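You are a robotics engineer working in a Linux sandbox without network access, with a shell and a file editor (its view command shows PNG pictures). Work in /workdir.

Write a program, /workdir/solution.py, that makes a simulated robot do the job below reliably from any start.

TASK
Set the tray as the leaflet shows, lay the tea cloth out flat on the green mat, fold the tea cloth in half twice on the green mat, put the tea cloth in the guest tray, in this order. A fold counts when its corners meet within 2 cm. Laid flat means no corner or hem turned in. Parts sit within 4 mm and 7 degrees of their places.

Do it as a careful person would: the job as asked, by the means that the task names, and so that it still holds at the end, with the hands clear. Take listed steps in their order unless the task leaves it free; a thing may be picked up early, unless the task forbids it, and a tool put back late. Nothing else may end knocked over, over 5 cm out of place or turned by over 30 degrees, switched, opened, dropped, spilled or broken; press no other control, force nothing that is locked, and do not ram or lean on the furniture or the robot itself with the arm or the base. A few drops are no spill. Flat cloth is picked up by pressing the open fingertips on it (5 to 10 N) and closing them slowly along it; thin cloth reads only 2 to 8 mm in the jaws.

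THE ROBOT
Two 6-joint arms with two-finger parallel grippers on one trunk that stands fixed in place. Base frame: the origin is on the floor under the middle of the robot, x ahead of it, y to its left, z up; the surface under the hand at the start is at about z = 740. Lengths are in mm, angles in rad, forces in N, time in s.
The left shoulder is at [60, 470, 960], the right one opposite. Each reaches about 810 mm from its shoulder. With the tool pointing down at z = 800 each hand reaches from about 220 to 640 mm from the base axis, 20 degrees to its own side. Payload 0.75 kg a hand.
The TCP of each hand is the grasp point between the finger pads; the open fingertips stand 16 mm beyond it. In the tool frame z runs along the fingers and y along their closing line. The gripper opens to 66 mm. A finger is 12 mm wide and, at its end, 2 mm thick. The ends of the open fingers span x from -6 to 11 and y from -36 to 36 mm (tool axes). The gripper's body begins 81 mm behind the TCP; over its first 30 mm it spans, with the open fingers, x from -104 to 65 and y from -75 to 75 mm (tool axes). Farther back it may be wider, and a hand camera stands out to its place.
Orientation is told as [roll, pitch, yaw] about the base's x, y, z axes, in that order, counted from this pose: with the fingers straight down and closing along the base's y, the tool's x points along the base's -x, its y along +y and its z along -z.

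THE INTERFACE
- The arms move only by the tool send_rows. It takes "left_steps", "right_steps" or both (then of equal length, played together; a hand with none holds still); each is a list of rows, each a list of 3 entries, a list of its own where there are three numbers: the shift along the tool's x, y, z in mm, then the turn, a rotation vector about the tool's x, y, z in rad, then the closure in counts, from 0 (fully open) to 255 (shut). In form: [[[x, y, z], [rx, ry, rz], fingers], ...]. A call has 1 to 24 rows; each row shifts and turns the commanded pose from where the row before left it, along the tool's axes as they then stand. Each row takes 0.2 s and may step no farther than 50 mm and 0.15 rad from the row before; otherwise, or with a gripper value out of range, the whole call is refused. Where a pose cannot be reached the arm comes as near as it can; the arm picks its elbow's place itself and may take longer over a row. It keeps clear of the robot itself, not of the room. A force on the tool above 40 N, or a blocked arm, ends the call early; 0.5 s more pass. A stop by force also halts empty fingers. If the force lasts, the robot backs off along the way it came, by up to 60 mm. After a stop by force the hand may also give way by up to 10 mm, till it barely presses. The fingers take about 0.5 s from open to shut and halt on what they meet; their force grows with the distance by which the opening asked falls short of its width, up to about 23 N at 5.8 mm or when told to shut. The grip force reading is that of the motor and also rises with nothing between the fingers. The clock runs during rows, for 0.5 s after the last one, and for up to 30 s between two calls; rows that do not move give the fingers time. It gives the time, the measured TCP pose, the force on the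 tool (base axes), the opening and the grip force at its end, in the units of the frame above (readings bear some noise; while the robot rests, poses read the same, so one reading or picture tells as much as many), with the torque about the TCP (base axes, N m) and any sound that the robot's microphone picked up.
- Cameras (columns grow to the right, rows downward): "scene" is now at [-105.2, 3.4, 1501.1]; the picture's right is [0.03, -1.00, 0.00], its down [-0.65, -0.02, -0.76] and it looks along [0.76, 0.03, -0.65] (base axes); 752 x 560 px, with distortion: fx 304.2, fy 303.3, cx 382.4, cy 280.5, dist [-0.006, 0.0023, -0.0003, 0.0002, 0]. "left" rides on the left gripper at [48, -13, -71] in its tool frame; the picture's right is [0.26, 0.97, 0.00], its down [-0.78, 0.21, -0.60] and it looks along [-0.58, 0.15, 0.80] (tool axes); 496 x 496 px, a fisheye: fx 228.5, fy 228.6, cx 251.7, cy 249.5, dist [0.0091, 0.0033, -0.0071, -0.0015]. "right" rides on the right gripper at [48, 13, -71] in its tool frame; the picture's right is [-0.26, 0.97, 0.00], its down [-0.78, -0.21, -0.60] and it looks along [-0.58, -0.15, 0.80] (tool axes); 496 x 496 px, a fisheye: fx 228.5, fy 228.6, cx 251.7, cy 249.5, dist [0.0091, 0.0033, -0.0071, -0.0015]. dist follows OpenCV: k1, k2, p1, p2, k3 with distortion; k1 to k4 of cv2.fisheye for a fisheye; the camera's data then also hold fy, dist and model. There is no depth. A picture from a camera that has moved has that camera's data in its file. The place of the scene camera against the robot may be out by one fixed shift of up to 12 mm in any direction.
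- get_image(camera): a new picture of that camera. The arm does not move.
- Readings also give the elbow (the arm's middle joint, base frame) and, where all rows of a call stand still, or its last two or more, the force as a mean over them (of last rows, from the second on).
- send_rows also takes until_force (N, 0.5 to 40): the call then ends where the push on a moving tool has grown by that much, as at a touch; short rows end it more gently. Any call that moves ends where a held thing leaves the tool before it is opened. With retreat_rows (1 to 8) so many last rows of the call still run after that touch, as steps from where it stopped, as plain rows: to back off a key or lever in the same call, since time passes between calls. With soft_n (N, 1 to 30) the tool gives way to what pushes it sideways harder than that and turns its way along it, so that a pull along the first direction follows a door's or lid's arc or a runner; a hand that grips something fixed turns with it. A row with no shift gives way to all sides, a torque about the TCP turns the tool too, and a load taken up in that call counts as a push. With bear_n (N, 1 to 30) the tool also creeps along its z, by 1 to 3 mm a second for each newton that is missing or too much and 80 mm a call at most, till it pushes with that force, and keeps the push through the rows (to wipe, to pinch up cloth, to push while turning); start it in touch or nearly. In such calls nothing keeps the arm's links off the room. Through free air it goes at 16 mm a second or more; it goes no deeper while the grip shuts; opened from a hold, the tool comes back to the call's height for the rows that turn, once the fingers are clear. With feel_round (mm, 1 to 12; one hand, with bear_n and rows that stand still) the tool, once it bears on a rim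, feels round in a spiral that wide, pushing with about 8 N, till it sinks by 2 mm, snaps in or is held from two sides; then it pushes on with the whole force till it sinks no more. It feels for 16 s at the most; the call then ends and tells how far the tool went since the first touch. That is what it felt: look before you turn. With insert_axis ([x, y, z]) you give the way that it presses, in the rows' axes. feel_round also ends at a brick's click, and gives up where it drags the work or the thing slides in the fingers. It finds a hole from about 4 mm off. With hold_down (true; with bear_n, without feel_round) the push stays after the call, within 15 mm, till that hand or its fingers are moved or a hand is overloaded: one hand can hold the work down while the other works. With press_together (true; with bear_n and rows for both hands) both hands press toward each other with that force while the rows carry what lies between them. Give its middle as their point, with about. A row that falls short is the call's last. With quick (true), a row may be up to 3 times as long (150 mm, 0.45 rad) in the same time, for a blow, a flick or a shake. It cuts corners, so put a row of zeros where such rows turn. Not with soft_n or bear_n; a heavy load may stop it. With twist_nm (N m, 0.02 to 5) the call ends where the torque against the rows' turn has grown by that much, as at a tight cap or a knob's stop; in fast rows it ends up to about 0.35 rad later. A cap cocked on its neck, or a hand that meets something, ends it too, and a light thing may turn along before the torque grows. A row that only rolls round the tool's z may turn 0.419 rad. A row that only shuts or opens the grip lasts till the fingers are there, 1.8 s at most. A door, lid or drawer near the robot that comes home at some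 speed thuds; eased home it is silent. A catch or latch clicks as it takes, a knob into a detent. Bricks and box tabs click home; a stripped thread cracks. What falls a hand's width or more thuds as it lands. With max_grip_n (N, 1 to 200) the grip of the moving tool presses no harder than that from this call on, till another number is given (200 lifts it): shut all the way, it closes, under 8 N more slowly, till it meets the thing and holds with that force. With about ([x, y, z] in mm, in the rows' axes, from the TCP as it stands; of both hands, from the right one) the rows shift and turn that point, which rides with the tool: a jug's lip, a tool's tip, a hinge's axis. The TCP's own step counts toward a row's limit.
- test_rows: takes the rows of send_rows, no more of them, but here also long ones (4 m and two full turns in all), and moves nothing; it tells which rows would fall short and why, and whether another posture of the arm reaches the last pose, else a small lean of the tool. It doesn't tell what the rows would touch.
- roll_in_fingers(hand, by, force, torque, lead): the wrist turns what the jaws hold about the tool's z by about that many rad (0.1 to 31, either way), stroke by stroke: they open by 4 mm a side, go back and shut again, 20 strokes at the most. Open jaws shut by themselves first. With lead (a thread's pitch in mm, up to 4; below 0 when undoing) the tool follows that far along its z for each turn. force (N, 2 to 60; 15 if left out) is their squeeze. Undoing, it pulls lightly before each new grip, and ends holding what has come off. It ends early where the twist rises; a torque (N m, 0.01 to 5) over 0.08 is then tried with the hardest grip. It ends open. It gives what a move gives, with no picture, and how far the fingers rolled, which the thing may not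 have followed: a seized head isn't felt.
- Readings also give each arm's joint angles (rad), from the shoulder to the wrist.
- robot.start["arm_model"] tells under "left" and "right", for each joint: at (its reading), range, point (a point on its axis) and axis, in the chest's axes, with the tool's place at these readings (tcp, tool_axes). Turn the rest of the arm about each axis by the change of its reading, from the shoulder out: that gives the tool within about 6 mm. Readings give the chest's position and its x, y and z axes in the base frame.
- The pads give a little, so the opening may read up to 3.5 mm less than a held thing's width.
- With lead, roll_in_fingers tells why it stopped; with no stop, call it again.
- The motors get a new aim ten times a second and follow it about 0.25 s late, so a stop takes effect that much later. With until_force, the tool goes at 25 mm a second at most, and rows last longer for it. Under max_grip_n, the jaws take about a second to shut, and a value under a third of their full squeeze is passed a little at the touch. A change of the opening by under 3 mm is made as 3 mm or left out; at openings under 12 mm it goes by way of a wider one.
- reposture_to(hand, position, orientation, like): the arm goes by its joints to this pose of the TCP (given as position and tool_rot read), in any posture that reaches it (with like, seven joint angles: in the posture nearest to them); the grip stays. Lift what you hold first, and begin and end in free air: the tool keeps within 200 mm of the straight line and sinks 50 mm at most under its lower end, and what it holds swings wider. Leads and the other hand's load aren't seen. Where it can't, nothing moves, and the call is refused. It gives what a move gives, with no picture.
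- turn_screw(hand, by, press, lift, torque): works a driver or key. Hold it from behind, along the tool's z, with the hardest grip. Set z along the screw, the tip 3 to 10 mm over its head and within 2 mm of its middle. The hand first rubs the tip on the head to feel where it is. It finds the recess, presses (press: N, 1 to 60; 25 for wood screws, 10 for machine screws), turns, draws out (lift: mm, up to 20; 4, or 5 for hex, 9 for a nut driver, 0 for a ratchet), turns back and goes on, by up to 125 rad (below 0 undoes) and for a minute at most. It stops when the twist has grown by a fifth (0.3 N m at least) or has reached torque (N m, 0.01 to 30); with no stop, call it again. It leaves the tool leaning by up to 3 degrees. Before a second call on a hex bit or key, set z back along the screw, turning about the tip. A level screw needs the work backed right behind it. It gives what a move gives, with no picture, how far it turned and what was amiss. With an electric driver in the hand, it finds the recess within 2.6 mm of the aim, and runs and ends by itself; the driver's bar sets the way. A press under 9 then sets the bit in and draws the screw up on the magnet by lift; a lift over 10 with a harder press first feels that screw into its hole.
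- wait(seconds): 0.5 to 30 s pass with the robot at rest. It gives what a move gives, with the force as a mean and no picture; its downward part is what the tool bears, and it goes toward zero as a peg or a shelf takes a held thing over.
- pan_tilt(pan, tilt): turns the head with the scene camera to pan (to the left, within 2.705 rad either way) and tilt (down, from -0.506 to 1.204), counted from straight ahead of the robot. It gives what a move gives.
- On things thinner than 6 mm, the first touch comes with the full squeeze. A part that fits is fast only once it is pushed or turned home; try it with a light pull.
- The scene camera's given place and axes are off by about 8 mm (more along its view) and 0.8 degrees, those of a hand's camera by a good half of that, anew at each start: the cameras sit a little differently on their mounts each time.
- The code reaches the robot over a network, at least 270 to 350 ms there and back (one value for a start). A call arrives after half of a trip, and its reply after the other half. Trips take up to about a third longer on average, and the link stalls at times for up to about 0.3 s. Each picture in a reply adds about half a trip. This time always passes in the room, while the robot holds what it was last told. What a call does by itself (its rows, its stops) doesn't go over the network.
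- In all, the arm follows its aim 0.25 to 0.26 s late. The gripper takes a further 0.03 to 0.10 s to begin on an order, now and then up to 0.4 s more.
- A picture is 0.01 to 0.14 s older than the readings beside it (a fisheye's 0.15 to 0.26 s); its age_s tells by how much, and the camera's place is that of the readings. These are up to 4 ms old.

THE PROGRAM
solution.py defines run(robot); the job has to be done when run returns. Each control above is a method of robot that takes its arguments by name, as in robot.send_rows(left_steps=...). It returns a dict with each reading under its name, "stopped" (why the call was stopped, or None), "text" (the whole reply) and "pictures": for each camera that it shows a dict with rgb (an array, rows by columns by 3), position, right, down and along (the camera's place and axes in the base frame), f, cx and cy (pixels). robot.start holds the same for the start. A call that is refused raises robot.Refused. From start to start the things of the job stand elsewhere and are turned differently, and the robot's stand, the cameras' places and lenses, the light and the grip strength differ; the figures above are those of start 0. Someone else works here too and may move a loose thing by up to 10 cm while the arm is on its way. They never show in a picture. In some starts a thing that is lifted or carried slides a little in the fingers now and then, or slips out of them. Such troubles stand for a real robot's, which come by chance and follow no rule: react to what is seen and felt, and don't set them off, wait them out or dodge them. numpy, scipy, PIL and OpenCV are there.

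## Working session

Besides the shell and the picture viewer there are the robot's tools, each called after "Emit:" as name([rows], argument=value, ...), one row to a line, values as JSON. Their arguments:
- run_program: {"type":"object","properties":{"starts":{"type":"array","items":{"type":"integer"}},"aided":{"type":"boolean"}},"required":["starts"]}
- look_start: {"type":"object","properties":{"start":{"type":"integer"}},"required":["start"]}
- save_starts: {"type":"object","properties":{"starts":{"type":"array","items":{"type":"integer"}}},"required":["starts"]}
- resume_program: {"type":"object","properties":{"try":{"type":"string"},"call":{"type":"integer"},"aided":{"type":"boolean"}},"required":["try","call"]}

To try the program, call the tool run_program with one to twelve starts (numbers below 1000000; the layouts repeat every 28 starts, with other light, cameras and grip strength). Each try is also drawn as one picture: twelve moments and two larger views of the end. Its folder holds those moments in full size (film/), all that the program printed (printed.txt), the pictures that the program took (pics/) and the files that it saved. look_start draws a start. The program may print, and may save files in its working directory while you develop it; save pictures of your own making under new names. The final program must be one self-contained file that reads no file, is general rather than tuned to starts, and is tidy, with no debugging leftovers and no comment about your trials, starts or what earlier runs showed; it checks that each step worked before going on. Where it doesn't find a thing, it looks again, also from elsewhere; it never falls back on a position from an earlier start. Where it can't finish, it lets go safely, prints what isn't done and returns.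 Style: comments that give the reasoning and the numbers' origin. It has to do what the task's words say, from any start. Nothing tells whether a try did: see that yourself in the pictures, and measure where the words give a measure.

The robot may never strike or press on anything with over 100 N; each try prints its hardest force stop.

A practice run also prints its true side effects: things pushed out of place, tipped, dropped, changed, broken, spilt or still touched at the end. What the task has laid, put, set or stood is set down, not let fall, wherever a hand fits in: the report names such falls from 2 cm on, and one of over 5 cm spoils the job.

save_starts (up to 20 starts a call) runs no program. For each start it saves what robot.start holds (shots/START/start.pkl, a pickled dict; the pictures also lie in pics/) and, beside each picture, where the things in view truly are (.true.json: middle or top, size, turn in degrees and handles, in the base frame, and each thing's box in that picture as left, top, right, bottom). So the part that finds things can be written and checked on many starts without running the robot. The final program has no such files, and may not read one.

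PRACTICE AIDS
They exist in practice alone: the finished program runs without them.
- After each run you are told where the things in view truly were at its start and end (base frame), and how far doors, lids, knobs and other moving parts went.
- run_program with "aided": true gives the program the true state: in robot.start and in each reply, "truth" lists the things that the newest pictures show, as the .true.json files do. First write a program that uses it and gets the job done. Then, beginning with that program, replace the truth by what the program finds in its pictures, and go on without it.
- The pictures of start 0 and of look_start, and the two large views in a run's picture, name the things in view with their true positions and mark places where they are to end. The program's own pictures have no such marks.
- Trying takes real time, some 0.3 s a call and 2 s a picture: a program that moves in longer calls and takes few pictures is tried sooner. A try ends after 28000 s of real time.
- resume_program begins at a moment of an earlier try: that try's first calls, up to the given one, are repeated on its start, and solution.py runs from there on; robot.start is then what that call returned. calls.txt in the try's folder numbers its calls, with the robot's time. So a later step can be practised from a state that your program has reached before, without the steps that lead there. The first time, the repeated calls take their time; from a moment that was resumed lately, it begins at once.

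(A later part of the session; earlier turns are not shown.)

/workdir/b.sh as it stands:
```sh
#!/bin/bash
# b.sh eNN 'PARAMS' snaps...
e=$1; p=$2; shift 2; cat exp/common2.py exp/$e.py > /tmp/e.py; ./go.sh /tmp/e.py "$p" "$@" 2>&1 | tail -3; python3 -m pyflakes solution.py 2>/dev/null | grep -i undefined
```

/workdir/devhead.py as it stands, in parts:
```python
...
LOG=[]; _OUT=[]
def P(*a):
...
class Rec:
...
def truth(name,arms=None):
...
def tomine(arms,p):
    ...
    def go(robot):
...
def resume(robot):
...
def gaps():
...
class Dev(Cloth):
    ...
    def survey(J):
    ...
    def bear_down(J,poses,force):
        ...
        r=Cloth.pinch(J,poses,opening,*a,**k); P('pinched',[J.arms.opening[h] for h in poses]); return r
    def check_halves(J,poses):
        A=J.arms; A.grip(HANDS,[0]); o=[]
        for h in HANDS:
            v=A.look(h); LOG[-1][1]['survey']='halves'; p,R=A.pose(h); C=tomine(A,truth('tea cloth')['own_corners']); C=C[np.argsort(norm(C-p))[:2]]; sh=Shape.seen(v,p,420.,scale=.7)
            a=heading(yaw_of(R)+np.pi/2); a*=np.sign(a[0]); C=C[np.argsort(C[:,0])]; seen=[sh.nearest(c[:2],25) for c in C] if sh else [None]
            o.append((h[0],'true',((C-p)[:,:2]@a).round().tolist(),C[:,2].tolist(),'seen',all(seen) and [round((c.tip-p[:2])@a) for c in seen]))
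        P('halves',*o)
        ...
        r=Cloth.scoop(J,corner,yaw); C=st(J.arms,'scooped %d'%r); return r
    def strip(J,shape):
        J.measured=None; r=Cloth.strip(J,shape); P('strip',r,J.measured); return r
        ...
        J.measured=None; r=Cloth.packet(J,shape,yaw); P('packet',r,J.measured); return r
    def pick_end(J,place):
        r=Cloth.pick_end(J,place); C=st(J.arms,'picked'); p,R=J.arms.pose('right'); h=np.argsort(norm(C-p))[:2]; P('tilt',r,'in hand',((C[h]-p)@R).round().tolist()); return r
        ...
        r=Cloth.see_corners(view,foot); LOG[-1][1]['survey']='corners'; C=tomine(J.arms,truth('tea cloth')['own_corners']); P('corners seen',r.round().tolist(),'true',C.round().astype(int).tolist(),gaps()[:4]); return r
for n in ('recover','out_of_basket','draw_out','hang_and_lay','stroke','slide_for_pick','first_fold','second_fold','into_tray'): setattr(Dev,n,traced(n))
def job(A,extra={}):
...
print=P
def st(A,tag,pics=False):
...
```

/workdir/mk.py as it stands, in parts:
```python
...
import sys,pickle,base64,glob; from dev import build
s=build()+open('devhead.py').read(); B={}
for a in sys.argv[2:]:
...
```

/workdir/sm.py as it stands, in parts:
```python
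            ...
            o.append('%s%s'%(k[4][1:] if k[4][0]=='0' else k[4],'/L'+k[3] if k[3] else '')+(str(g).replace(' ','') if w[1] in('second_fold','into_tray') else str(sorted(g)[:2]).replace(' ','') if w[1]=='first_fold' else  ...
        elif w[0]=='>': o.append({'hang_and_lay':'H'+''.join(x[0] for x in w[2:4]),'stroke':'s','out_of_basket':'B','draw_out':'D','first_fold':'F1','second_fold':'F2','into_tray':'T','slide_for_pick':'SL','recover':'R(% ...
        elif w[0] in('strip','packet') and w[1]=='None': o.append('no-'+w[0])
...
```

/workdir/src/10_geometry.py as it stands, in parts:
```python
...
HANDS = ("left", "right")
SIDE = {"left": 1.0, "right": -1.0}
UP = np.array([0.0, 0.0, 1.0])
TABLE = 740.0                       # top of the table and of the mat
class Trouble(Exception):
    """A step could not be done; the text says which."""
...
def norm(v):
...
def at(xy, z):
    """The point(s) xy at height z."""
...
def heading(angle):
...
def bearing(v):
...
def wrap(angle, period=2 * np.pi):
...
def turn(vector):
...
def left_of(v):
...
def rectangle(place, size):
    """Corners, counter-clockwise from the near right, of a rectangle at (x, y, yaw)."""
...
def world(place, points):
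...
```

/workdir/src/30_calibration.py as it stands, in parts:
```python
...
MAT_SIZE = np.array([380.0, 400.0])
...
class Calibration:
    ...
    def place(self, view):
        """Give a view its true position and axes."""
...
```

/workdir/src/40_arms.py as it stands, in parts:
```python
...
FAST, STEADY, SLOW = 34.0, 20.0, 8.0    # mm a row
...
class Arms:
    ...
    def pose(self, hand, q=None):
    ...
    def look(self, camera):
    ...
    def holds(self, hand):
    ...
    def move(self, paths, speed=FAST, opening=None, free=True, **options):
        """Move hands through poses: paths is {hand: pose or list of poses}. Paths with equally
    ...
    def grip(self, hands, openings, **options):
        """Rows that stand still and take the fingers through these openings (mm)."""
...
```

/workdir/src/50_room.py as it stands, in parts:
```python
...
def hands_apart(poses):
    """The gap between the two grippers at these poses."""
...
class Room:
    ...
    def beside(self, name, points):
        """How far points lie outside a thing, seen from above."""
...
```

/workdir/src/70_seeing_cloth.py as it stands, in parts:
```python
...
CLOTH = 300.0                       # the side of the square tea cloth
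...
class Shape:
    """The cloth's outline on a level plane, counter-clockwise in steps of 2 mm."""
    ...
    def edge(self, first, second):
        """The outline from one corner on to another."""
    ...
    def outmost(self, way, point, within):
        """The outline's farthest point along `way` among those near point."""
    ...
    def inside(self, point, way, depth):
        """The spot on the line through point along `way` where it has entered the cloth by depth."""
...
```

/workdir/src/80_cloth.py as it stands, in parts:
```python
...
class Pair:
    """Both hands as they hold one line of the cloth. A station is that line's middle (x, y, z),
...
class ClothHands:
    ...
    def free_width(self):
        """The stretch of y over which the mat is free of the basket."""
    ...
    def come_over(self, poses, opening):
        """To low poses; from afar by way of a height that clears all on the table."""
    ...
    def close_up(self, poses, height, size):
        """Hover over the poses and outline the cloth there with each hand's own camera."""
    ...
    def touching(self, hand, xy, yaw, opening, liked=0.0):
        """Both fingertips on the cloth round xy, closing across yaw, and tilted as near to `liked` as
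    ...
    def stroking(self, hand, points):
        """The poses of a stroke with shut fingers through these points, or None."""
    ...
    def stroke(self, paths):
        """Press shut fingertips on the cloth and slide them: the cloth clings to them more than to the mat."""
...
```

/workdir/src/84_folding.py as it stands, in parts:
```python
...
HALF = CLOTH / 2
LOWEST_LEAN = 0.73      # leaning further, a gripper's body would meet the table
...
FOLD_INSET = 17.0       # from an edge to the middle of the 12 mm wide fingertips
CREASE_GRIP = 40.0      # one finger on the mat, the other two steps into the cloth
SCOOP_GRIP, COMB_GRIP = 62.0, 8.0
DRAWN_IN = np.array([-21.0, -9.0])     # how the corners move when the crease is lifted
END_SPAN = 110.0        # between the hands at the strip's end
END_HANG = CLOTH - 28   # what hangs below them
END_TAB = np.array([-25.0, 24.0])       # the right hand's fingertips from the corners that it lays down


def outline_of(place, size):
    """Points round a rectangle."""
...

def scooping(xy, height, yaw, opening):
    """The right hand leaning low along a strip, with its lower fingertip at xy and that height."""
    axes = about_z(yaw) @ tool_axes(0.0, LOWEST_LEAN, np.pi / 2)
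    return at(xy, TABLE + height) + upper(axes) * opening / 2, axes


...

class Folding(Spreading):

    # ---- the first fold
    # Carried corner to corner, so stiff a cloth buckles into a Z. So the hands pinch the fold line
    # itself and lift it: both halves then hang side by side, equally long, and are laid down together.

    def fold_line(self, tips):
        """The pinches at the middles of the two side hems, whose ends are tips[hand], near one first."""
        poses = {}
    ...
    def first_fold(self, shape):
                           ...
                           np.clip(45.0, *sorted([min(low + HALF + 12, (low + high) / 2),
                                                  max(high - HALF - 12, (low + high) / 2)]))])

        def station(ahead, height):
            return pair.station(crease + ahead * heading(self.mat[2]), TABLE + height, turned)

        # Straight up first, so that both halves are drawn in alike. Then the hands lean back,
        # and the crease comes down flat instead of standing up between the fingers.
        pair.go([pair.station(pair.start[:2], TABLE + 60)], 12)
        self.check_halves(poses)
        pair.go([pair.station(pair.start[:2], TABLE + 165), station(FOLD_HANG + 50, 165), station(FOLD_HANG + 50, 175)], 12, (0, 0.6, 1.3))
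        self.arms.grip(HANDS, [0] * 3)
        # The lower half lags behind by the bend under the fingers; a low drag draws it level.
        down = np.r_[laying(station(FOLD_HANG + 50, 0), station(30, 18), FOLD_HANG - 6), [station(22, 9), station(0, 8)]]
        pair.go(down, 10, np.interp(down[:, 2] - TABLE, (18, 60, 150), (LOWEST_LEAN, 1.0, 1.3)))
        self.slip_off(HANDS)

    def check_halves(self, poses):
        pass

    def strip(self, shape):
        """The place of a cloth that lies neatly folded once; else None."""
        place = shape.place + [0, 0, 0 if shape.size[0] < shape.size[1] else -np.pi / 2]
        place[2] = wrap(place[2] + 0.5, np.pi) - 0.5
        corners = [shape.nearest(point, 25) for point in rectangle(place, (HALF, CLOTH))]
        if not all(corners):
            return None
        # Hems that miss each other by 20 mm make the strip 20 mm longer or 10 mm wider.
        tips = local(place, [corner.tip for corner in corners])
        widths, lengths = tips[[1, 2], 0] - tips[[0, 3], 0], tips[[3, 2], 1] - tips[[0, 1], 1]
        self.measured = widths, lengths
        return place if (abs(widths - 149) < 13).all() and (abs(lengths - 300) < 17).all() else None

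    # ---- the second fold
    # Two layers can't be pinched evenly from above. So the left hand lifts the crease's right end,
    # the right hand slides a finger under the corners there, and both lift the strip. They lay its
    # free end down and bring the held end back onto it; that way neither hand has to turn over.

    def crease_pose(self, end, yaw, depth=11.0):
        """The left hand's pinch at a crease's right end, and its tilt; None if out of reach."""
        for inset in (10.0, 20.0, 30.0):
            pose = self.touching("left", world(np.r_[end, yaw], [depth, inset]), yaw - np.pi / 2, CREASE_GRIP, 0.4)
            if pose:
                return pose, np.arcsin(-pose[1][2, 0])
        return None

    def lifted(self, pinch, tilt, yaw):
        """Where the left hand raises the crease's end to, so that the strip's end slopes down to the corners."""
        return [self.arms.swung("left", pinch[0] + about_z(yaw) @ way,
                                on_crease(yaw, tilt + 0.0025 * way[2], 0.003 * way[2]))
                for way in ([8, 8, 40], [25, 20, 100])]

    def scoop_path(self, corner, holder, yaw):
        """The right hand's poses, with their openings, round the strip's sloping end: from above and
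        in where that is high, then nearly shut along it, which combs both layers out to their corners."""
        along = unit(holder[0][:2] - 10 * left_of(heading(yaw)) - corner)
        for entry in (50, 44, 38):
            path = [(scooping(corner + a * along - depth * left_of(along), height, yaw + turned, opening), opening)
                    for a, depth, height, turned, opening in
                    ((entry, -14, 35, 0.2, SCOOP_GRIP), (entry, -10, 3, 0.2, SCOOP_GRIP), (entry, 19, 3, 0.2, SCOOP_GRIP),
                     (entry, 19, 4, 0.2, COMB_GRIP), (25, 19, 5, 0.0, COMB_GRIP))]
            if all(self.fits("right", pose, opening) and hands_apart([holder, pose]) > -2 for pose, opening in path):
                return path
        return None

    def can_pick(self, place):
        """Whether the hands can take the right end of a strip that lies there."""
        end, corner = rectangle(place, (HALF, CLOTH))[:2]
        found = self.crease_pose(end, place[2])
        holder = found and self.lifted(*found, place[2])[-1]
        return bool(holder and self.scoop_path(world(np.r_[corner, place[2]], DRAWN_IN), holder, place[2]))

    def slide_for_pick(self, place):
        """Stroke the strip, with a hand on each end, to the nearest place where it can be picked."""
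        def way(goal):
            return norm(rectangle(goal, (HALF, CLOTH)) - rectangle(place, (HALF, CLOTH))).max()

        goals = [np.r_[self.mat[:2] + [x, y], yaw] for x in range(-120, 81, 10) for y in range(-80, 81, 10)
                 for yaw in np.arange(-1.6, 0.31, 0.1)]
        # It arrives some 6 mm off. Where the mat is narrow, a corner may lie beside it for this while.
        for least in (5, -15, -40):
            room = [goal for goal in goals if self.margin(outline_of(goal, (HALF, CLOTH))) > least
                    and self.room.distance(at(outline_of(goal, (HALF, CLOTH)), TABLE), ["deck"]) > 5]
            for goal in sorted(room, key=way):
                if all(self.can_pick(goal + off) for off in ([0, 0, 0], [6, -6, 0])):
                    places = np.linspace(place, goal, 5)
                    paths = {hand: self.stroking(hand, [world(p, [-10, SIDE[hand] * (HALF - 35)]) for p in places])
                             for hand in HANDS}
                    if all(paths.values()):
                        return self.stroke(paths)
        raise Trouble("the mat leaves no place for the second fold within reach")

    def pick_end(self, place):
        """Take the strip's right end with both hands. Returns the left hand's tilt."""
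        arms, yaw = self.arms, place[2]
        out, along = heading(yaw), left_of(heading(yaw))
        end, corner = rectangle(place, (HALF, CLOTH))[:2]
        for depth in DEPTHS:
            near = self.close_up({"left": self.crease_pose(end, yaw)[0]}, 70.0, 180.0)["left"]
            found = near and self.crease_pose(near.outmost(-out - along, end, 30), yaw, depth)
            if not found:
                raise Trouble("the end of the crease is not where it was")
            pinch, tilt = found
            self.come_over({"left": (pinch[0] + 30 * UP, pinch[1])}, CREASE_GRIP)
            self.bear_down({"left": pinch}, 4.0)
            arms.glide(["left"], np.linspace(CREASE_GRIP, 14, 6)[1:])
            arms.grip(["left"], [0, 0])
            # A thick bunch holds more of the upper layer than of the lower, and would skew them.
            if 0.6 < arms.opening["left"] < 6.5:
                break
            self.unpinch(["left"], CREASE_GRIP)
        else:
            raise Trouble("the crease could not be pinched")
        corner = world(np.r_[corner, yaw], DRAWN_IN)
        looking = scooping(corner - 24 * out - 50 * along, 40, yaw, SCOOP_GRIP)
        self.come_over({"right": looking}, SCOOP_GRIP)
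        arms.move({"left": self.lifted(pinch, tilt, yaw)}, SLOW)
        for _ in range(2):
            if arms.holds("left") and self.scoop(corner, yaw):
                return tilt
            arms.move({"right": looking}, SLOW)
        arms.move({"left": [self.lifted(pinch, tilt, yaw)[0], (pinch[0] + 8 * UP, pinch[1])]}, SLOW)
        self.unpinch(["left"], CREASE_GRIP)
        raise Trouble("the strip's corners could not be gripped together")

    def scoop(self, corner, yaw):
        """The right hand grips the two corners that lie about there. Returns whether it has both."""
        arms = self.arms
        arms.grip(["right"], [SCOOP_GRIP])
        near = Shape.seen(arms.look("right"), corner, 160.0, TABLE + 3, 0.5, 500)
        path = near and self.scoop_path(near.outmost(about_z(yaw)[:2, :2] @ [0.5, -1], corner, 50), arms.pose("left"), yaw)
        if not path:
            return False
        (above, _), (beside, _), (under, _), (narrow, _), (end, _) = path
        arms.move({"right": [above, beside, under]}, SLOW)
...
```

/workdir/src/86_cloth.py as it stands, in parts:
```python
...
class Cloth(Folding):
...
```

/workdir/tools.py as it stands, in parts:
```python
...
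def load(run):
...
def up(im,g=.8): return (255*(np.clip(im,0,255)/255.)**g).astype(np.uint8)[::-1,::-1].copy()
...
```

```bash
cd /workdir; cp src/84_folding.py exp/old84.py; cp src/86_cloth.py exp/old86.py; python3 - <<'E'
s=open('src/84_folding.py').read()
a=s.index("    # ---- the second fold")
s=s[:a]
s=s.replace('''CREASE_GRIP = 40.0      # one finger on the mat, the other two steps into the cloth
SCOOP_GRIP, COMB_GRIP = 62.0, 8.0
DRAWN_IN = np.array([-21.0, -9.0])     # how the corners move when the crease is lifted
END_SPAN = 110.0        # between the hands at the strip's end
END_HANG = CLOTH - 28   # what hangs below them
END_TAB = np.array([-25.0, 24.0])       # the right hand's fingertips from the corners that it lays down
''','''STRIP = np.array([HALF, CLOTH])
EDGE_GRIP, EDGE_DEPTH = 49.0, 41.0      # astride an edge: the opening, and how far in the inner finger stands
EDGE_FORCE = 10.0
END_HANG = CLOTH - EDGE_DEPTH           # what hangs below the fingertips from an end
''')
a=s.index("def scooping("); b=s.index("class Folding")
s=s[:a]+s[b:]
s=s.replace('''        pair.go([pair.station(pair.start[:2], TABLE + 60)], 12)
        self.check_halves(poses)
        pair.go([pair.station(pair.start[:2], TABLE + 165), station''','''        pair.go([pair.station(pair.start[:2], TABLE + 165), station''')
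s=s.replace('''    def check_halves(self, poses):
        pass

''','')
s=s.replace("place[2] = wrap(place[2] + 0.5, np.pi) - 0.5","place[2] = wrap(place[2] - np.pi / 4, np.pi) + np.pi / 4")
s=s.replace("rectangle(place, (HALF, CLOTH))]","rectangle(place, STRIP)]")
s+='''    # ---- the second fold
    # Two layers don't buckle alike in their middle. So the strip is turned to point at the robot,
    # and the hands lift it by its near end. They lay its free end down and bring the held end back
    # onto it; that way neither hand has to turn over.

    def turned_place(self):
        """Where the strip is to lie for that: with its crease toward the tray."""
        low, high = self.free_width()
        return np.array([np.clip(self.mat[0], 440.0, 460.0), np.clip(-15.0, low + 100, max(high - 115, low + 100)), np.pi / 2])

    def turn_strip(self, place, goal):
        """Stroke it round with a hand near each end, on the side that goes ahead."""
        places = np.linspace(place, goal, 8)
        for step in places[1:-1]:       # the corners swing out, and have to pass the basket
            for _ in range(12):
                step[1] -= 5 * (self.room.beside("basket", outline_of(step, STRIP)).min() < 4)
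        ahead = 45 * np.sign(goal[2] - place[2])
        for count in (8, 5):
            for along in (115, 90, 65):
                spread = np.linspace(along, along + 3, count)
                for hands in (HANDS, HANDS[::-1]):
                    paths = {hand: self.stroking(hand, [world(step, [-s * ahead, s * y]) for step, y in zip(places, spread)])
                             for hand, s in zip(hands, (1, -1))}
                    if all(paths.values()) and min(map(hands_apart, zip(*paths.values()))) > 10:
                        return self.stroke(paths)
        raise Trouble("there is no room to turn the strip")

    def pinch_edges(self, poses, inward, thickness):
        """Pinch layers of that thickness astride their edge. The inner finger stays and pins them, so
        they can't shift on each other; the outer one sweeps them up. For that it has to reach down to
        the mat, so the hands are rolled toward it."""
        def rolled(pose, opening, height=0.0):
            roll = turn(at(-left_of(inward), 0.0) * thickness / max(opening, 20.0))
            return pose[0] + at((EDGE_GRIP - opening) / 2 * inward, height), roll @ pose[1]

        arms = self.arms
        self.come_over({hand: rolled(pose, EDGE_GRIP, 30.0) for hand, pose in poses.items()}, EDGE_GRIP)
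        heights = self.bear_down({hand: rolled(pose, EDGE_GRIP) for hand, pose in poses.items()}, EDGE_FORCE)
        arms.move({hand: rolled(pose, 14.0, heights[hand]) for hand, pose in poses.items()}, 2.8, (EDGE_GRIP, 14.0), free=False)
        arms.grip(poses, [0, 0])
        poses = {hand: (rolled(pose, 14.0)[0], pose[1]) for hand, pose in poses.items()}
        arms.move({hand: (point + 20 * UP, axes) for hand, (point, axes) in poses.items()}, SLOW)
        return poses

    def end_poses(self, edges, yaw):
        """Both hands astride the strip's near end at edges[hand], tilted just clear of each other."""
        inward = -left_of(heading(yaw))
        for tilts in ((0.2, 0.7), (0.3, 0.75), (0.4, 0.8), (0.6, 0.8)):
            poses = {hand: self.touching(hand, edges[hand] + (EDGE_DEPTH - EDGE_GRIP / 2) * inward,
                                         yaw + np.pi * (hand == "left"), EDGE_GRIP, tilt) for hand, tilt in zip(HANDS, tilts)}
            if all(poses.values()) and hands_apart(list(poses.values())) > 4:
                return poses
        raise Trouble("there is no room to pinch the strip's end")

    def pick_end(self, place):
        """Take the strip's near end with both hands. Returns their poses."""
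        out, inward = heading(place[2]), -left_of(heading(place[2]))
        edges = {hand: world(place, [SIDE[hand] * (HALF / 2 - 20), HALF]) for hand in HANDS}
        seen = self.close_up(self.end_poses(edges, place[2]), 70.0, 180.0)
        if not all(seen.values()):
            raise Trouble("the strip's end is not where it was")
        for hand, shape in seen.items():
            side = shape.inside(edges[hand] + 25 * inward, -SIDE[hand] * out, 19.0)
            edges[hand] = shape.inside(side - 25 * inward, inward, 0.0)
        poses = self.pinch_edges(self.end_poses(edges, place[2]), inward, 2.2)
        # One layer, doubled by the pinch, reads about 2.2 mm.
        if self.arms.opening["left"] < 2.8 or not self.arms.holds("right"):
            raise Trouble("the strip's corners could not be gripped together")
        return poses

    def second_fold(self, place):
        arms = self.arms
        pair = Pair(arms, self.room, self.pick_end(place))
        turned = wrap(np.pi / 2 - pair.start[3])
        goal = np.array([max(350.0, self.mat[0] - MAT_SIZE[0] / 2 + 25), self.turned_place()[1], 0.0])

        def station(foot, ahead, aside, height):
            return pair.station(world(foot, [ahead, aside]), TABLE + height, turned + foot[2])

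        pair.go([pair.start + [30, 0, 130, 0, 0], pair.station([goal[0], pair.start[1]], TABLE + END_HANG + 45, turned),
                 station(goal, -80, ASIDE, END_HANG + 20)], 14)
        arms.grip(HANDS, [0] * 4)       # the swinging dies away
        # The layer that touches first would slide out past the other; a brush that goes aside, toward
        # the hems, holds it back.
        pair.go([station(goal, *way) for way in ((-58, 0.7 * ASIDE, END_HANG - 6), (-10, 0, END_HANG - 20), (55, 5, 0.82 * END_HANG),
                                                 (105, 0, 0.69 * END_HANG), (155, 0, 130))], 12)
        foot = self.see_foot(goal)
        shares = np.array([0.0, 0.22, 0.44, 0.6, 0.78, 0.89, 1.0])
        reach = END_HANG + END_TAB - HALF
        pair.go([station(foot, END_TAB + (HALF - 10 - END_TAB) * (1 - np.sin(share * np.pi / 2)), 0, 12 + 110 * np.cos(share * np.pi / 2))
                 for share in shares], SLOW, LOWEST_LEAN * shares)
        self.slip_off(HANDS)
        return foot

    def see_foot(self, goal):
        """The middle of the strip's free end and its yaw, from the scene camera."""
        shape = Shape.seen(self.arms.look("scene"), goal[:2], 320.0, least_area=3000)
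        if shape is None:
            raise Trouble("the strip's free end is not to be seen")
        right, left = (shape.outmost(np.array([-1, s]), goal[:2] + [0, s * HALF / 2], 80) for s in (-1, 1))
        if abs(norm(left - right) - HALF) > 30:
            raise Trouble("the strip's free end does not lie flat")
        return np.r_[(left + right) / 2, bearing(left - right) - np.pi / 2]


ASIDE = -55.0
END_TAB = 14.0
'''
open('src/84_folding.py','w').write(s)
d=open('devhead.py').read()
a=d.index("    def check_halves"); b=d.index("    def strip(J")
d=d[:a]+d[b:]
a=d.index("    def pick_end"); b=d.index("for n in ('recover'")
d=d[:a]+'''    def pinch_edges(J,poses,inward,th):
        A=J.arms; C=tomine(A,truth('tea cloth')['own_corners']); P('edge aim',[(h[0],((C[np.argsort(norm(C-p))[:2]]-p)@R)[:,:2].round().tolist()) for h,(p,R) in poses.items()])
        r=Cloth.pinch_edges(J,poses,inward,th); C=st(A,'pinched'); h=list(poses)[0]; p,R=A.pose(h); k=np.argsort(norm(C-p))[:2]; P('in hand',((C[k]-p)@R).round().tolist())
        for h in poses: A.look(h); LOG[-1][1]['survey']='edge'
        return r
    def see_foot(J,goal):
        r=Cloth.see_foot(J,goal); LOG[-1][1]['survey']='foot'; C=tomine(J.arms,truth('tea cloth')['own_corners']); P('foot goal',goal,'seen',r,'%.2f'%r[2],'true',C.round().astype(int).tolist(),gaps()[:4]); return r
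    def slip_off(J,hands):
        if J.last[:6]!='first_': st(J.arms,'down')
        Cloth.slip_off(J,hands)
'''+d[b:].replace("'slide_for_pick'","'turn_strip'")
open('devhead.py','w').write(d)
E
sed -i "s/'slide_for_pick':'SL'/'turn_strip':'TU'/" sm.py
cat > exp/e64.py <<'E'

@harness
def run(robot):
    A,extra=resume(robot); J=job(A,extra); s=J.survey(); place=J.strip(s)
    for _ in range(3):
        goal=J.turned_place(); P('goal',goal)
        if norm(rectangle(place,STRIP)-rectangle(goal,STRIP)).max()<30: break
        J.turn_strip(place,goal); place=J.strip(J.survey())
    J.second_fold(place); J.survey()
E
./b.sh e64 'LIMIT=2000' 085_start14:113; cat t21.py
```

```text
from tools import *
import dev,pickle
S=dev.ns(); np.set_printoptions(precision=2,suppress=True,linewidth=200)
def arms_at(run,i):
    L=load(run); sn=pickle.load(open(f'runs/{run}snap.pkl','rb')); k=max(j for j in sn if j<=i); d,v,extra=pickle.loads(sn[k])
    a=S.Arms.__new__(S.Arms); a.__dict__.update(d); a.calibration=S.Calibration(v['mat'],v['tray']); a.calibration.value=v
    j=i
    while 'left_position' not in L[j][2]: j-=1
    a._read(L[j][2]); room=S.Room(); room.things.update(extra['things']); return a,room
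if __name__=='__main__':
  for run,i,away in (('084_start18/',89,True),('084_start18/',173,True),('084_start21/',86,True)):
    a,room=arms_at(run,i); J=S.Cloth(a,room); pair=S.Pair(a,room,{h:a.pose(h) for h in S.HANDS},upright=True)
    print(run,i,pair.start,[round(S.yaw_of(pair.axes[h]),2) for h in S.HANDS],J.mat)
    orig=pair.paths
    def paths(st,leans=0.0):
        for k,(x,y,z,angle,span) in enumerate(st):
            swing=S.about_z(angle-pair.start[3])
            poses=[a.swung(h,S.at([x,y]+S.SIDE[h]*span/2*S.heading(angle),z),swing@pair.axes[h]) for h in S.HANDS]
            if not all(poses): print('  unreachable',k,st[k],[bool(p) for p in poses]); return None
            g=S.hands_apart(poses); c=min(room.clearance(p,0.) for p in poses)
            if g<6 or c<3: print('  tight',k,st[k],g,c); return None
        return 1
    pair.paths=paths; J.hanging_route(pair,away,True)
```

```bash
cd /workdir; ls shots | head -40 | tr '\n' ' '; python3 - <<'E'
import json,glob
for s in range(28):
    f=glob.glob(f'shots/{s}/**/*scene.true.json',recursive=True)
    if not f: print(s,'none'); continue
    T=json.load(open(f[0])); T=T if isinstance(T,list) else T.get('things',T)
    d={t['name']:t for t in T}
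    g=lambda n,k:(d[n].get(k) if n in d else None)
    print(s,g('green mat','top'),g('bamboo basket','centre'),g('bamboo basket','yaw'),[ (n,d[n].get('centre')) for n in d if 'leaf' in n or 'card' in n])
E
```

```text
0 1 10 11 12 13 14 15 16 17 18 19 2 20 21 22 23 24 25 26 27 3 4 5 6 7 8 9 0 [465.0, 30.0, 740.0] [418.0, 321.0, 755.0] -102.0 []
1 [465.0, -70.0, 740.0] [386.0, 236.0, 755.0] -86.0 []
2 [415.0, 80.0, 740.0] [368.0, 294.0, 755.0] -87.0 []
3 [465.0, -70.0, 740.0] [369.0, 230.0, 755.0] -85.0 []
4 [465.0, -70.0, 740.0] [385.0, 255.0, 755.0] -96.0 [('guest tray leaflet', [794.0, -163.0, 873.0])]
5 [465.0, -70.0, 740.0] [374.0, 207.0, 755.0] -87.0 []
6 [465.0, 30.0, 740.0] [383.0, 272.0, 755.0] -105.0 []
7 [515.0, -70.0, 740.0] None None []
8 [465.0, -70.0, 740.0] [382.0, 160.0, 755.0] -75.0 []
9 [465.0, 30.0, 740.0] [378.0, 328.0, 755.0] -86.0 []
10 [465.0, 30.0, 740.0] [401.0, 279.0, 755.0] -120.0 []
11 [465.0, -70.0, 740.0] [394.0, 220.0, 755.0] -99.0 [('guest tray leaflet', [690.0, -36.0, 873.0])]
12 [465.0, -70.0, 740.0] [373.0, 202.0, 755.0] -86.0 []
13 [465.0, -70.0, 740.0] [379.0, 234.0, 755.0] -86.0 []
14 [465.0, -70.0, 740.0] [394.0, 307.0, 755.0] -87.0 []
15 [415.0, -120.0, 740.0] [348.0, 253.0, 755.0] -90.0 []
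16 [465.0, 30.0, 740.0] [390.0, 286.0, 755.0] -88.0 []
17 [465.0, -20.0, 740.0] [387.0, 272.0, 755.0] -102.0 []
18 [465.0, 30.0, 740.0] [399.0, 380.0, 755.0] -72.0 []
19 [465.0, -70.0, 740.0] [368.0, 185.0, 755.0] -88.0 []
20 [465.0, -70.0, 740.0] [394.0, 311.0, 755.0] -93.0 []
21 [465.0, -70.0, 740.0] [380.0, 235.0, 755.0] -94.0 []
22 [465.0, 30.0, 740.0] [363.0, 362.0, 755.0] -88.0 []
23 [415.0, -170.0, 740.0] [356.0, 79.0, 755.0] -87.0 [('guest tray leaflet', [696.0, -227.0, 873.0])]
24 [465.0, -70.0, 740.0] [383.0, 172.0, 755.0] -97.0 []
25 [415.0, -120.0, 740.0] [348.0, 158.0, 755.0] -90.0 [('guest tray leaflet', [768.0, -175.0, 873.0])]
26 [465.0, -70.0, 740.0] [367.0, 235.0, 755.0] -90.0 []
27 [465.0, -70.0, 740.0] [422.0, 222.0, 755.0] -107.0 []
```

```bash
cd /workdir && wc -l src/*.py && cat src/84_folding.py
```

```text
   154 src/10_geometry.py
   162 src/20_pictures.py
   194 src/30_calibration.py
   317 src/40_arms.py
    98 src/50_room.py
   126 src/60_seeing_parts.py
   320 src/65_setting.py
   147 src/70_seeing_cloth.py
   255 src/80_cloth.py
   255 src/82_spreading.py
   205 src/84_folding.py
    78 src/86_cloth.py
  2311 total


# ----------------------------------------------------------------- folding
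# A strip's or a packet's place has its x from the first crease to the hems. The crease
# lies toward the robot, so the strip runs from right to left.

HALF = CLOTH / 2
LOWEST_LEAN = 0.73      # leaning further, a gripper's body would meet the table
FOLD_GRIP = 49.0        # the cloth buckles in steps of a sixth of 100 mm; this takes three of them
FOLD_HANG = HALF - 16   # what hangs below the fingertips from a pinched fold line
FOLD_INSET = 17.0       # from an edge to the middle of the 12 mm wide fingertips
STRIP = np.array([HALF, CLOTH])
EDGE_GRIP, EDGE_DEPTH = 49.0, 41.0      # astride an edge: the opening, and how far in the inner finger stands
EDGE_FORCE = 10.0
END_HANG = CLOTH - EDGE_DEPTH           # what hangs below the fingertips from an end


def outline_of(place, size):
    """Points round a rectangle."""
    corners = rectangle(place, size)
    return np.linspace(corners, np.roll(corners, -1, 0), 6, endpoint=False).reshape(-1, 2)


class Folding(Spreading):

    # ---- the first fold
    # Carried corner to corner, so stiff a cloth buckles into a Z. So the hands pinch the fold line
    # itself and lift it: both halves then hang side by side, equally long, and are laid down together.

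    def fold_line(self, tips):
        """The pinches at the middles of the two side hems, whose ends are tips[hand], near one first."""
        poses = {}
        for hand, (near, far) in tips.items():
            inward = left_of(unit(far - near)) * -SIDE[hand]
            poses[hand] = self.touching(hand, (near + far) / 2 + FOLD_INSET * inward, bearing(inward), FOLD_GRIP)
        if not all(poses.values()):
            raise Trouble("there is no room to pinch the fold line")
        return poses

    def see_tips(self, tips, within):
        """Those corners anew, from each hand's own camera."""
        seen = {}
        for hand, ends in tips.items():
            shape = Shape.seen(self.arms.look(hand), ends.mean(0), 420.0, scale=0.7)
            corners = [shape and shape.nearest(end, within) for end in ends]
            if not all(corners):
                raise Trouble("a corner of the tea cloth is not where it was")
            seen[hand] = shape, np.array([corner.tip for corner in corners])
        return seen

    def first_fold(self, shape):
        arms = self.arms
        tips = np.array([corner.tip for corner in shape.square()])
        tips = {"left": tips[[3, 2]], "right": tips[[0, 1]]}
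        self.come_over({hand: arms.swung(hand, point + 120 * UP, axes) for hand, (point, axes) in self.fold_line(tips).items()}, FULL_OPEN)
        arms.grip(HANDS, [FULL_OPEN])
        seen = self.see_tips(tips, 20)
        poses = self.fold_line({hand: ends for hand, (_, ends) in seen.items()})
        for hand, (point, axes) in poses.items():      # the hem is seldom quite straight
            inward = heading(yaw_of(axes))
            poses[hand] = point + at((seen[hand][0].inside(point[:2], inward, FOLD_INSET) - point[:2]), 0.0), axes
        # A pinch that has taken one step of the cloth too many reads over 8 mm, and its fold would miss.
        if self.pinch(poses, FOLD_GRIP, within=1.8) or max(arms.opening.values()) > 5:
            self.unpinch(HANDS, FOLD_GRIP)
            raise Trouble("the fold line could not be pinched evenly")
        pair = Pair(self.arms, self.room, poses)
        turned = wrap(self.mat[2] + np.pi / 2 - pair.start[3])
        low, high = self.free_width()
        # Leaning hands clear the robot's deck from x = 335 on.
        crease = np.array([max(335.0, self.mat[0] - MAT_SIZE[0] / 2 + 25),
                           np.clip(45.0, *sorted([min(low + HALF + 12, (low + high) / 2),
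                                                  max(high - HALF - 12, (low + high) / 2)]))])

        def station(ahead, height):
            return pair.station(crease + ahead * heading(self.mat[2]), TABLE + height, turned)

        # Straight up first, so that both halves are drawn in alike. Then the hands lean back,
        # and the crease comes down flat instead of standing up between the fingers.
        pair.go([pair.station(pair.start[:2], TABLE + 165), station(FOLD_HANG + 50, 165), station(FOLD_HANG + 50, 175)], 12, (0, 0.6, 1.3))
        self.arms.grip(HANDS, [0] * 3)
        # The lower half lags behind by the bend under the fingers; a low drag draws it level.
        down = np.r_[laying(station(FOLD_HANG + 50, 0), station(30, 18), FOLD_HANG - 6), [station(22, 9), station(0, 8)]]
        pair.go(down, 10, np.interp(down[:, 2] - TABLE, (18, 60, 150), (LOWEST_LEAN, 1.0, 1.3)))
        self.slip_off(HANDS)

    def strip(self, shape):
        """The place of a cloth that lies neatly folded once; else None."""
        place = shape.place + [0, 0, 0 if shape.size[0] < shape.size[1] else -np.pi / 2]
        place[2] = wrap(place[2] - np.pi / 4, np.pi) + np.pi / 4
        corners = [shape.nearest(point, 25) for point in rectangle(place, STRIP)]
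        if not all(corners):
            return None
        # Hems that miss each other by 20 mm make the strip 20 mm longer or 10 mm wider.
        tips = local(place, [corner.tip for corner in corners])
        widths, lengths = tips[[1, 2], 0] - tips[[0, 3], 0], tips[[3, 2], 1] - tips[[0, 1], 1]
        self.measured = widths, lengths
        return place if (abs(widths - 149) < 13).all() and (abs(lengths - 300) < 17).all() else None

    # ---- the second fold
    # Two layers don't buckle alike in their middle. So the strip is turned to point at the robot,
    # and the hands lift it by its near end. They lay its free end down and bring the held end back
    # onto it; that way neither hand has to turn over.

    def turned_place(self):
        """Where the strip is to lie for that: with its crease toward the tray."""
        low, high = self.free_width()
        return np.array([np.clip(self.mat[0], 440.0, 460.0), np.clip(-15.0, low + 100, max(high - 115, low + 100)), np.pi / 2])

    def turn_strip(self, place, goal):
        """Stroke it round with a hand near each end, on the side that goes ahead."""
        places = np.linspace(place, goal, 8)
        for step in places[1:-1]:       # the corners swing out, and have to pass the basket
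            for _ in range(12):
                step[1] -= 5 * (self.room.beside("basket", outline_of(step, STRIP)).min() < 4)
        ahead = 45 * np.sign(goal[2] - place[2])
        for count in (8, 5):
            for along in (115, 90, 65):
                spread = np.linspace(along, along + 3, count)
                for hands in (HANDS, HANDS[::-1]):
                    paths = {hand: self.stroking(hand, [world(step, [-s * ahead, s * y]) for step, y in zip(places, spread)])
                             for hand, s in zip(hands, (1, -1))}
                    if all(paths.values()) and min(map(hands_apart, zip(*paths.values()))) > 10:
                        return self.stroke(paths)
        raise Trouble("there is no room to turn the strip")

    def pinch_edges(self, poses, inward, thickness):
        """Pinch layers of that thickness astride their edge. The inner finger stays and pins them, so
        they can't shift on each other; the outer one sweeps them up. For that it has to reach down to
        the mat, so the hands are rolled toward it."""
        def rolled(pose, opening, height=0.0):
            roll = turn(at(-left_of(inward), 0.0) * thickness / max(opening, 20.0))
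            return pose[0] + at((EDGE_GRIP - opening) / 2 * inward, height), roll @ pose[1]

        arms = self.arms
        self.come_over({hand: rolled(pose, EDGE_GRIP, 30.0) for hand, pose in poses.items()}, EDGE_GRIP)
        heights = self.bear_down({hand: rolled(pose, EDGE_GRIP) for hand, pose in poses.items()}, EDGE_FORCE)
        arms.move({hand: rolled(pose, 14.0, heights[hand]) for hand, pose in poses.items()}, 2.8, (EDGE_GRIP, 14.0), free=False)
        arms.grip(poses, [0, 0])
        poses = {hand: (rolled(pose, 14.0)[0], pose[1]) for hand, pose in poses.items()}
        arms.move({hand: (point + 20 * UP, axes) for hand, (point, axes) in poses.items()}, SLOW)
        return poses

    def end_poses(self, edges, yaw):
        """Both hands astride the strip's near end at edges[hand], tilted just clear of each other."""
        inward = -left_of(heading(yaw))
        for tilts in ((0.2, 0.7), (0.3, 0.75), (0.4, 0.8), (0.6, 0.8)):
            poses = {hand: self.touching(hand, edges[hand] + (EDGE_DEPTH - EDGE_GRIP / 2) * inward,
                                         yaw + np.pi * (hand == "left"), EDGE_GRIP, tilt) for hand, tilt in zip(HANDS, tilts)}
            if all(poses.values()) and hands_apart(list(poses.values())) > 4:
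                return poses
        raise Trouble("there is no room to pinch the strip's end")

    def pick_end(self, place):
        """Take the strip's near end with both hands. Returns their poses."""
        out, inward = heading(place[2]), -left_of(heading(place[2]))
        edges = {hand: world(place, [SIDE[hand] * (HALF / 2 - 20), HALF]) for hand in HANDS}
        seen = self.close_up(self.end_poses(edges, place[2]), 70.0, 180.0)
        if not all(seen.values()):
            raise Trouble("the strip's end is not where it was")
        for hand, shape in seen.items():
            side = shape.inside(edges[hand] + 25 * inward, -SIDE[hand] * out, 19.0)
            edges[hand] = shape.inside(side - 25 * inward, inward, 0.0)
        poses = self.pinch_edges(self.end_poses(edges, place[2]), inward, 2.2)
        # One layer, doubled by the pinch, reads about 2.2 mm.
        if self.arms.opening["left"] < 2.8 or not self.arms.holds("right"):
            raise Trouble("the strip's corners could not be gripped together")
        return poses

    def second_fold(self, place):
        arms = self.arms
        pair = Pair(arms, self.room, self.pick_end(place))
        turned = wrap(np.pi / 2 - pair.start[3])
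        goal = np.array([max(350.0, self.mat[0] - MAT_SIZE[0] / 2 + 25), self.turned_place()[1], 0.0])

        def station(foot, ahead, aside, height):
            return pair.station(world(foot, [ahead, aside]), TABLE + height, turned + foot[2])

        pair.go([pair.start + [30, 0, 130, 0, 0], pair.station([goal[0], pair.start[1]], TABLE + END_HANG + 45, turned),
                 station(goal, -80, ASIDE, END_HANG + 20)], 14)
        arms.grip(HANDS, [0] * 4)       # the swinging dies away
        # The layer that touches first would slide out past the other; a brush that goes aside, toward
        # the hems, holds it back.
        pair.go([station(goal, *way) for way in ((-58, 0.7 * ASIDE, END_HANG - 6), (-10, 0, END_HANG - 20), (55, 5, 0.82 * END_HANG),
                                                 (105, 0, 0.69 * END_HANG), (155, 0, 130))], 12)
        foot = self.see_foot(goal)
        shares = np.array([0.0, 0.22, 0.44, 0.6, 0.78, 0.89, 1.0])
        reach = END_HANG + END_TAB - HALF
        pair.go([station(foot, END_TAB + (HALF - 10 - END_TAB) * (1 - np.sin(share * np.pi / 2)), 0, 12 + 110 * np.cos(share * np.pi / 2))
                 for share in shares], SLOW, LOWEST_LEAN * shares)
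        self.slip_off(HANDS)
        return foot

    def see_foot(self, goal):
        """The middle of the strip's free end and its yaw, from the scene camera."""
        shape = Shape.seen(self.arms.look("scene"), goal[:2], 320.0, least_area=3000)
        if shape is None:
            raise Trouble("the strip's free end is not to be seen")
        right, left = (shape.outmost(np.array([-1, s]), goal[:2] + [0, s * HALF / 2], 80) for s in (-1, 1))
        if abs(norm(left - right) - HALF) > 30:
            raise Trouble("the strip's free end does not lie flat")
        return np.r_[(left + right) / 2, bearing(left - right) - np.pi / 2]


ASIDE = -55.0
END_TAB = 14.0
```

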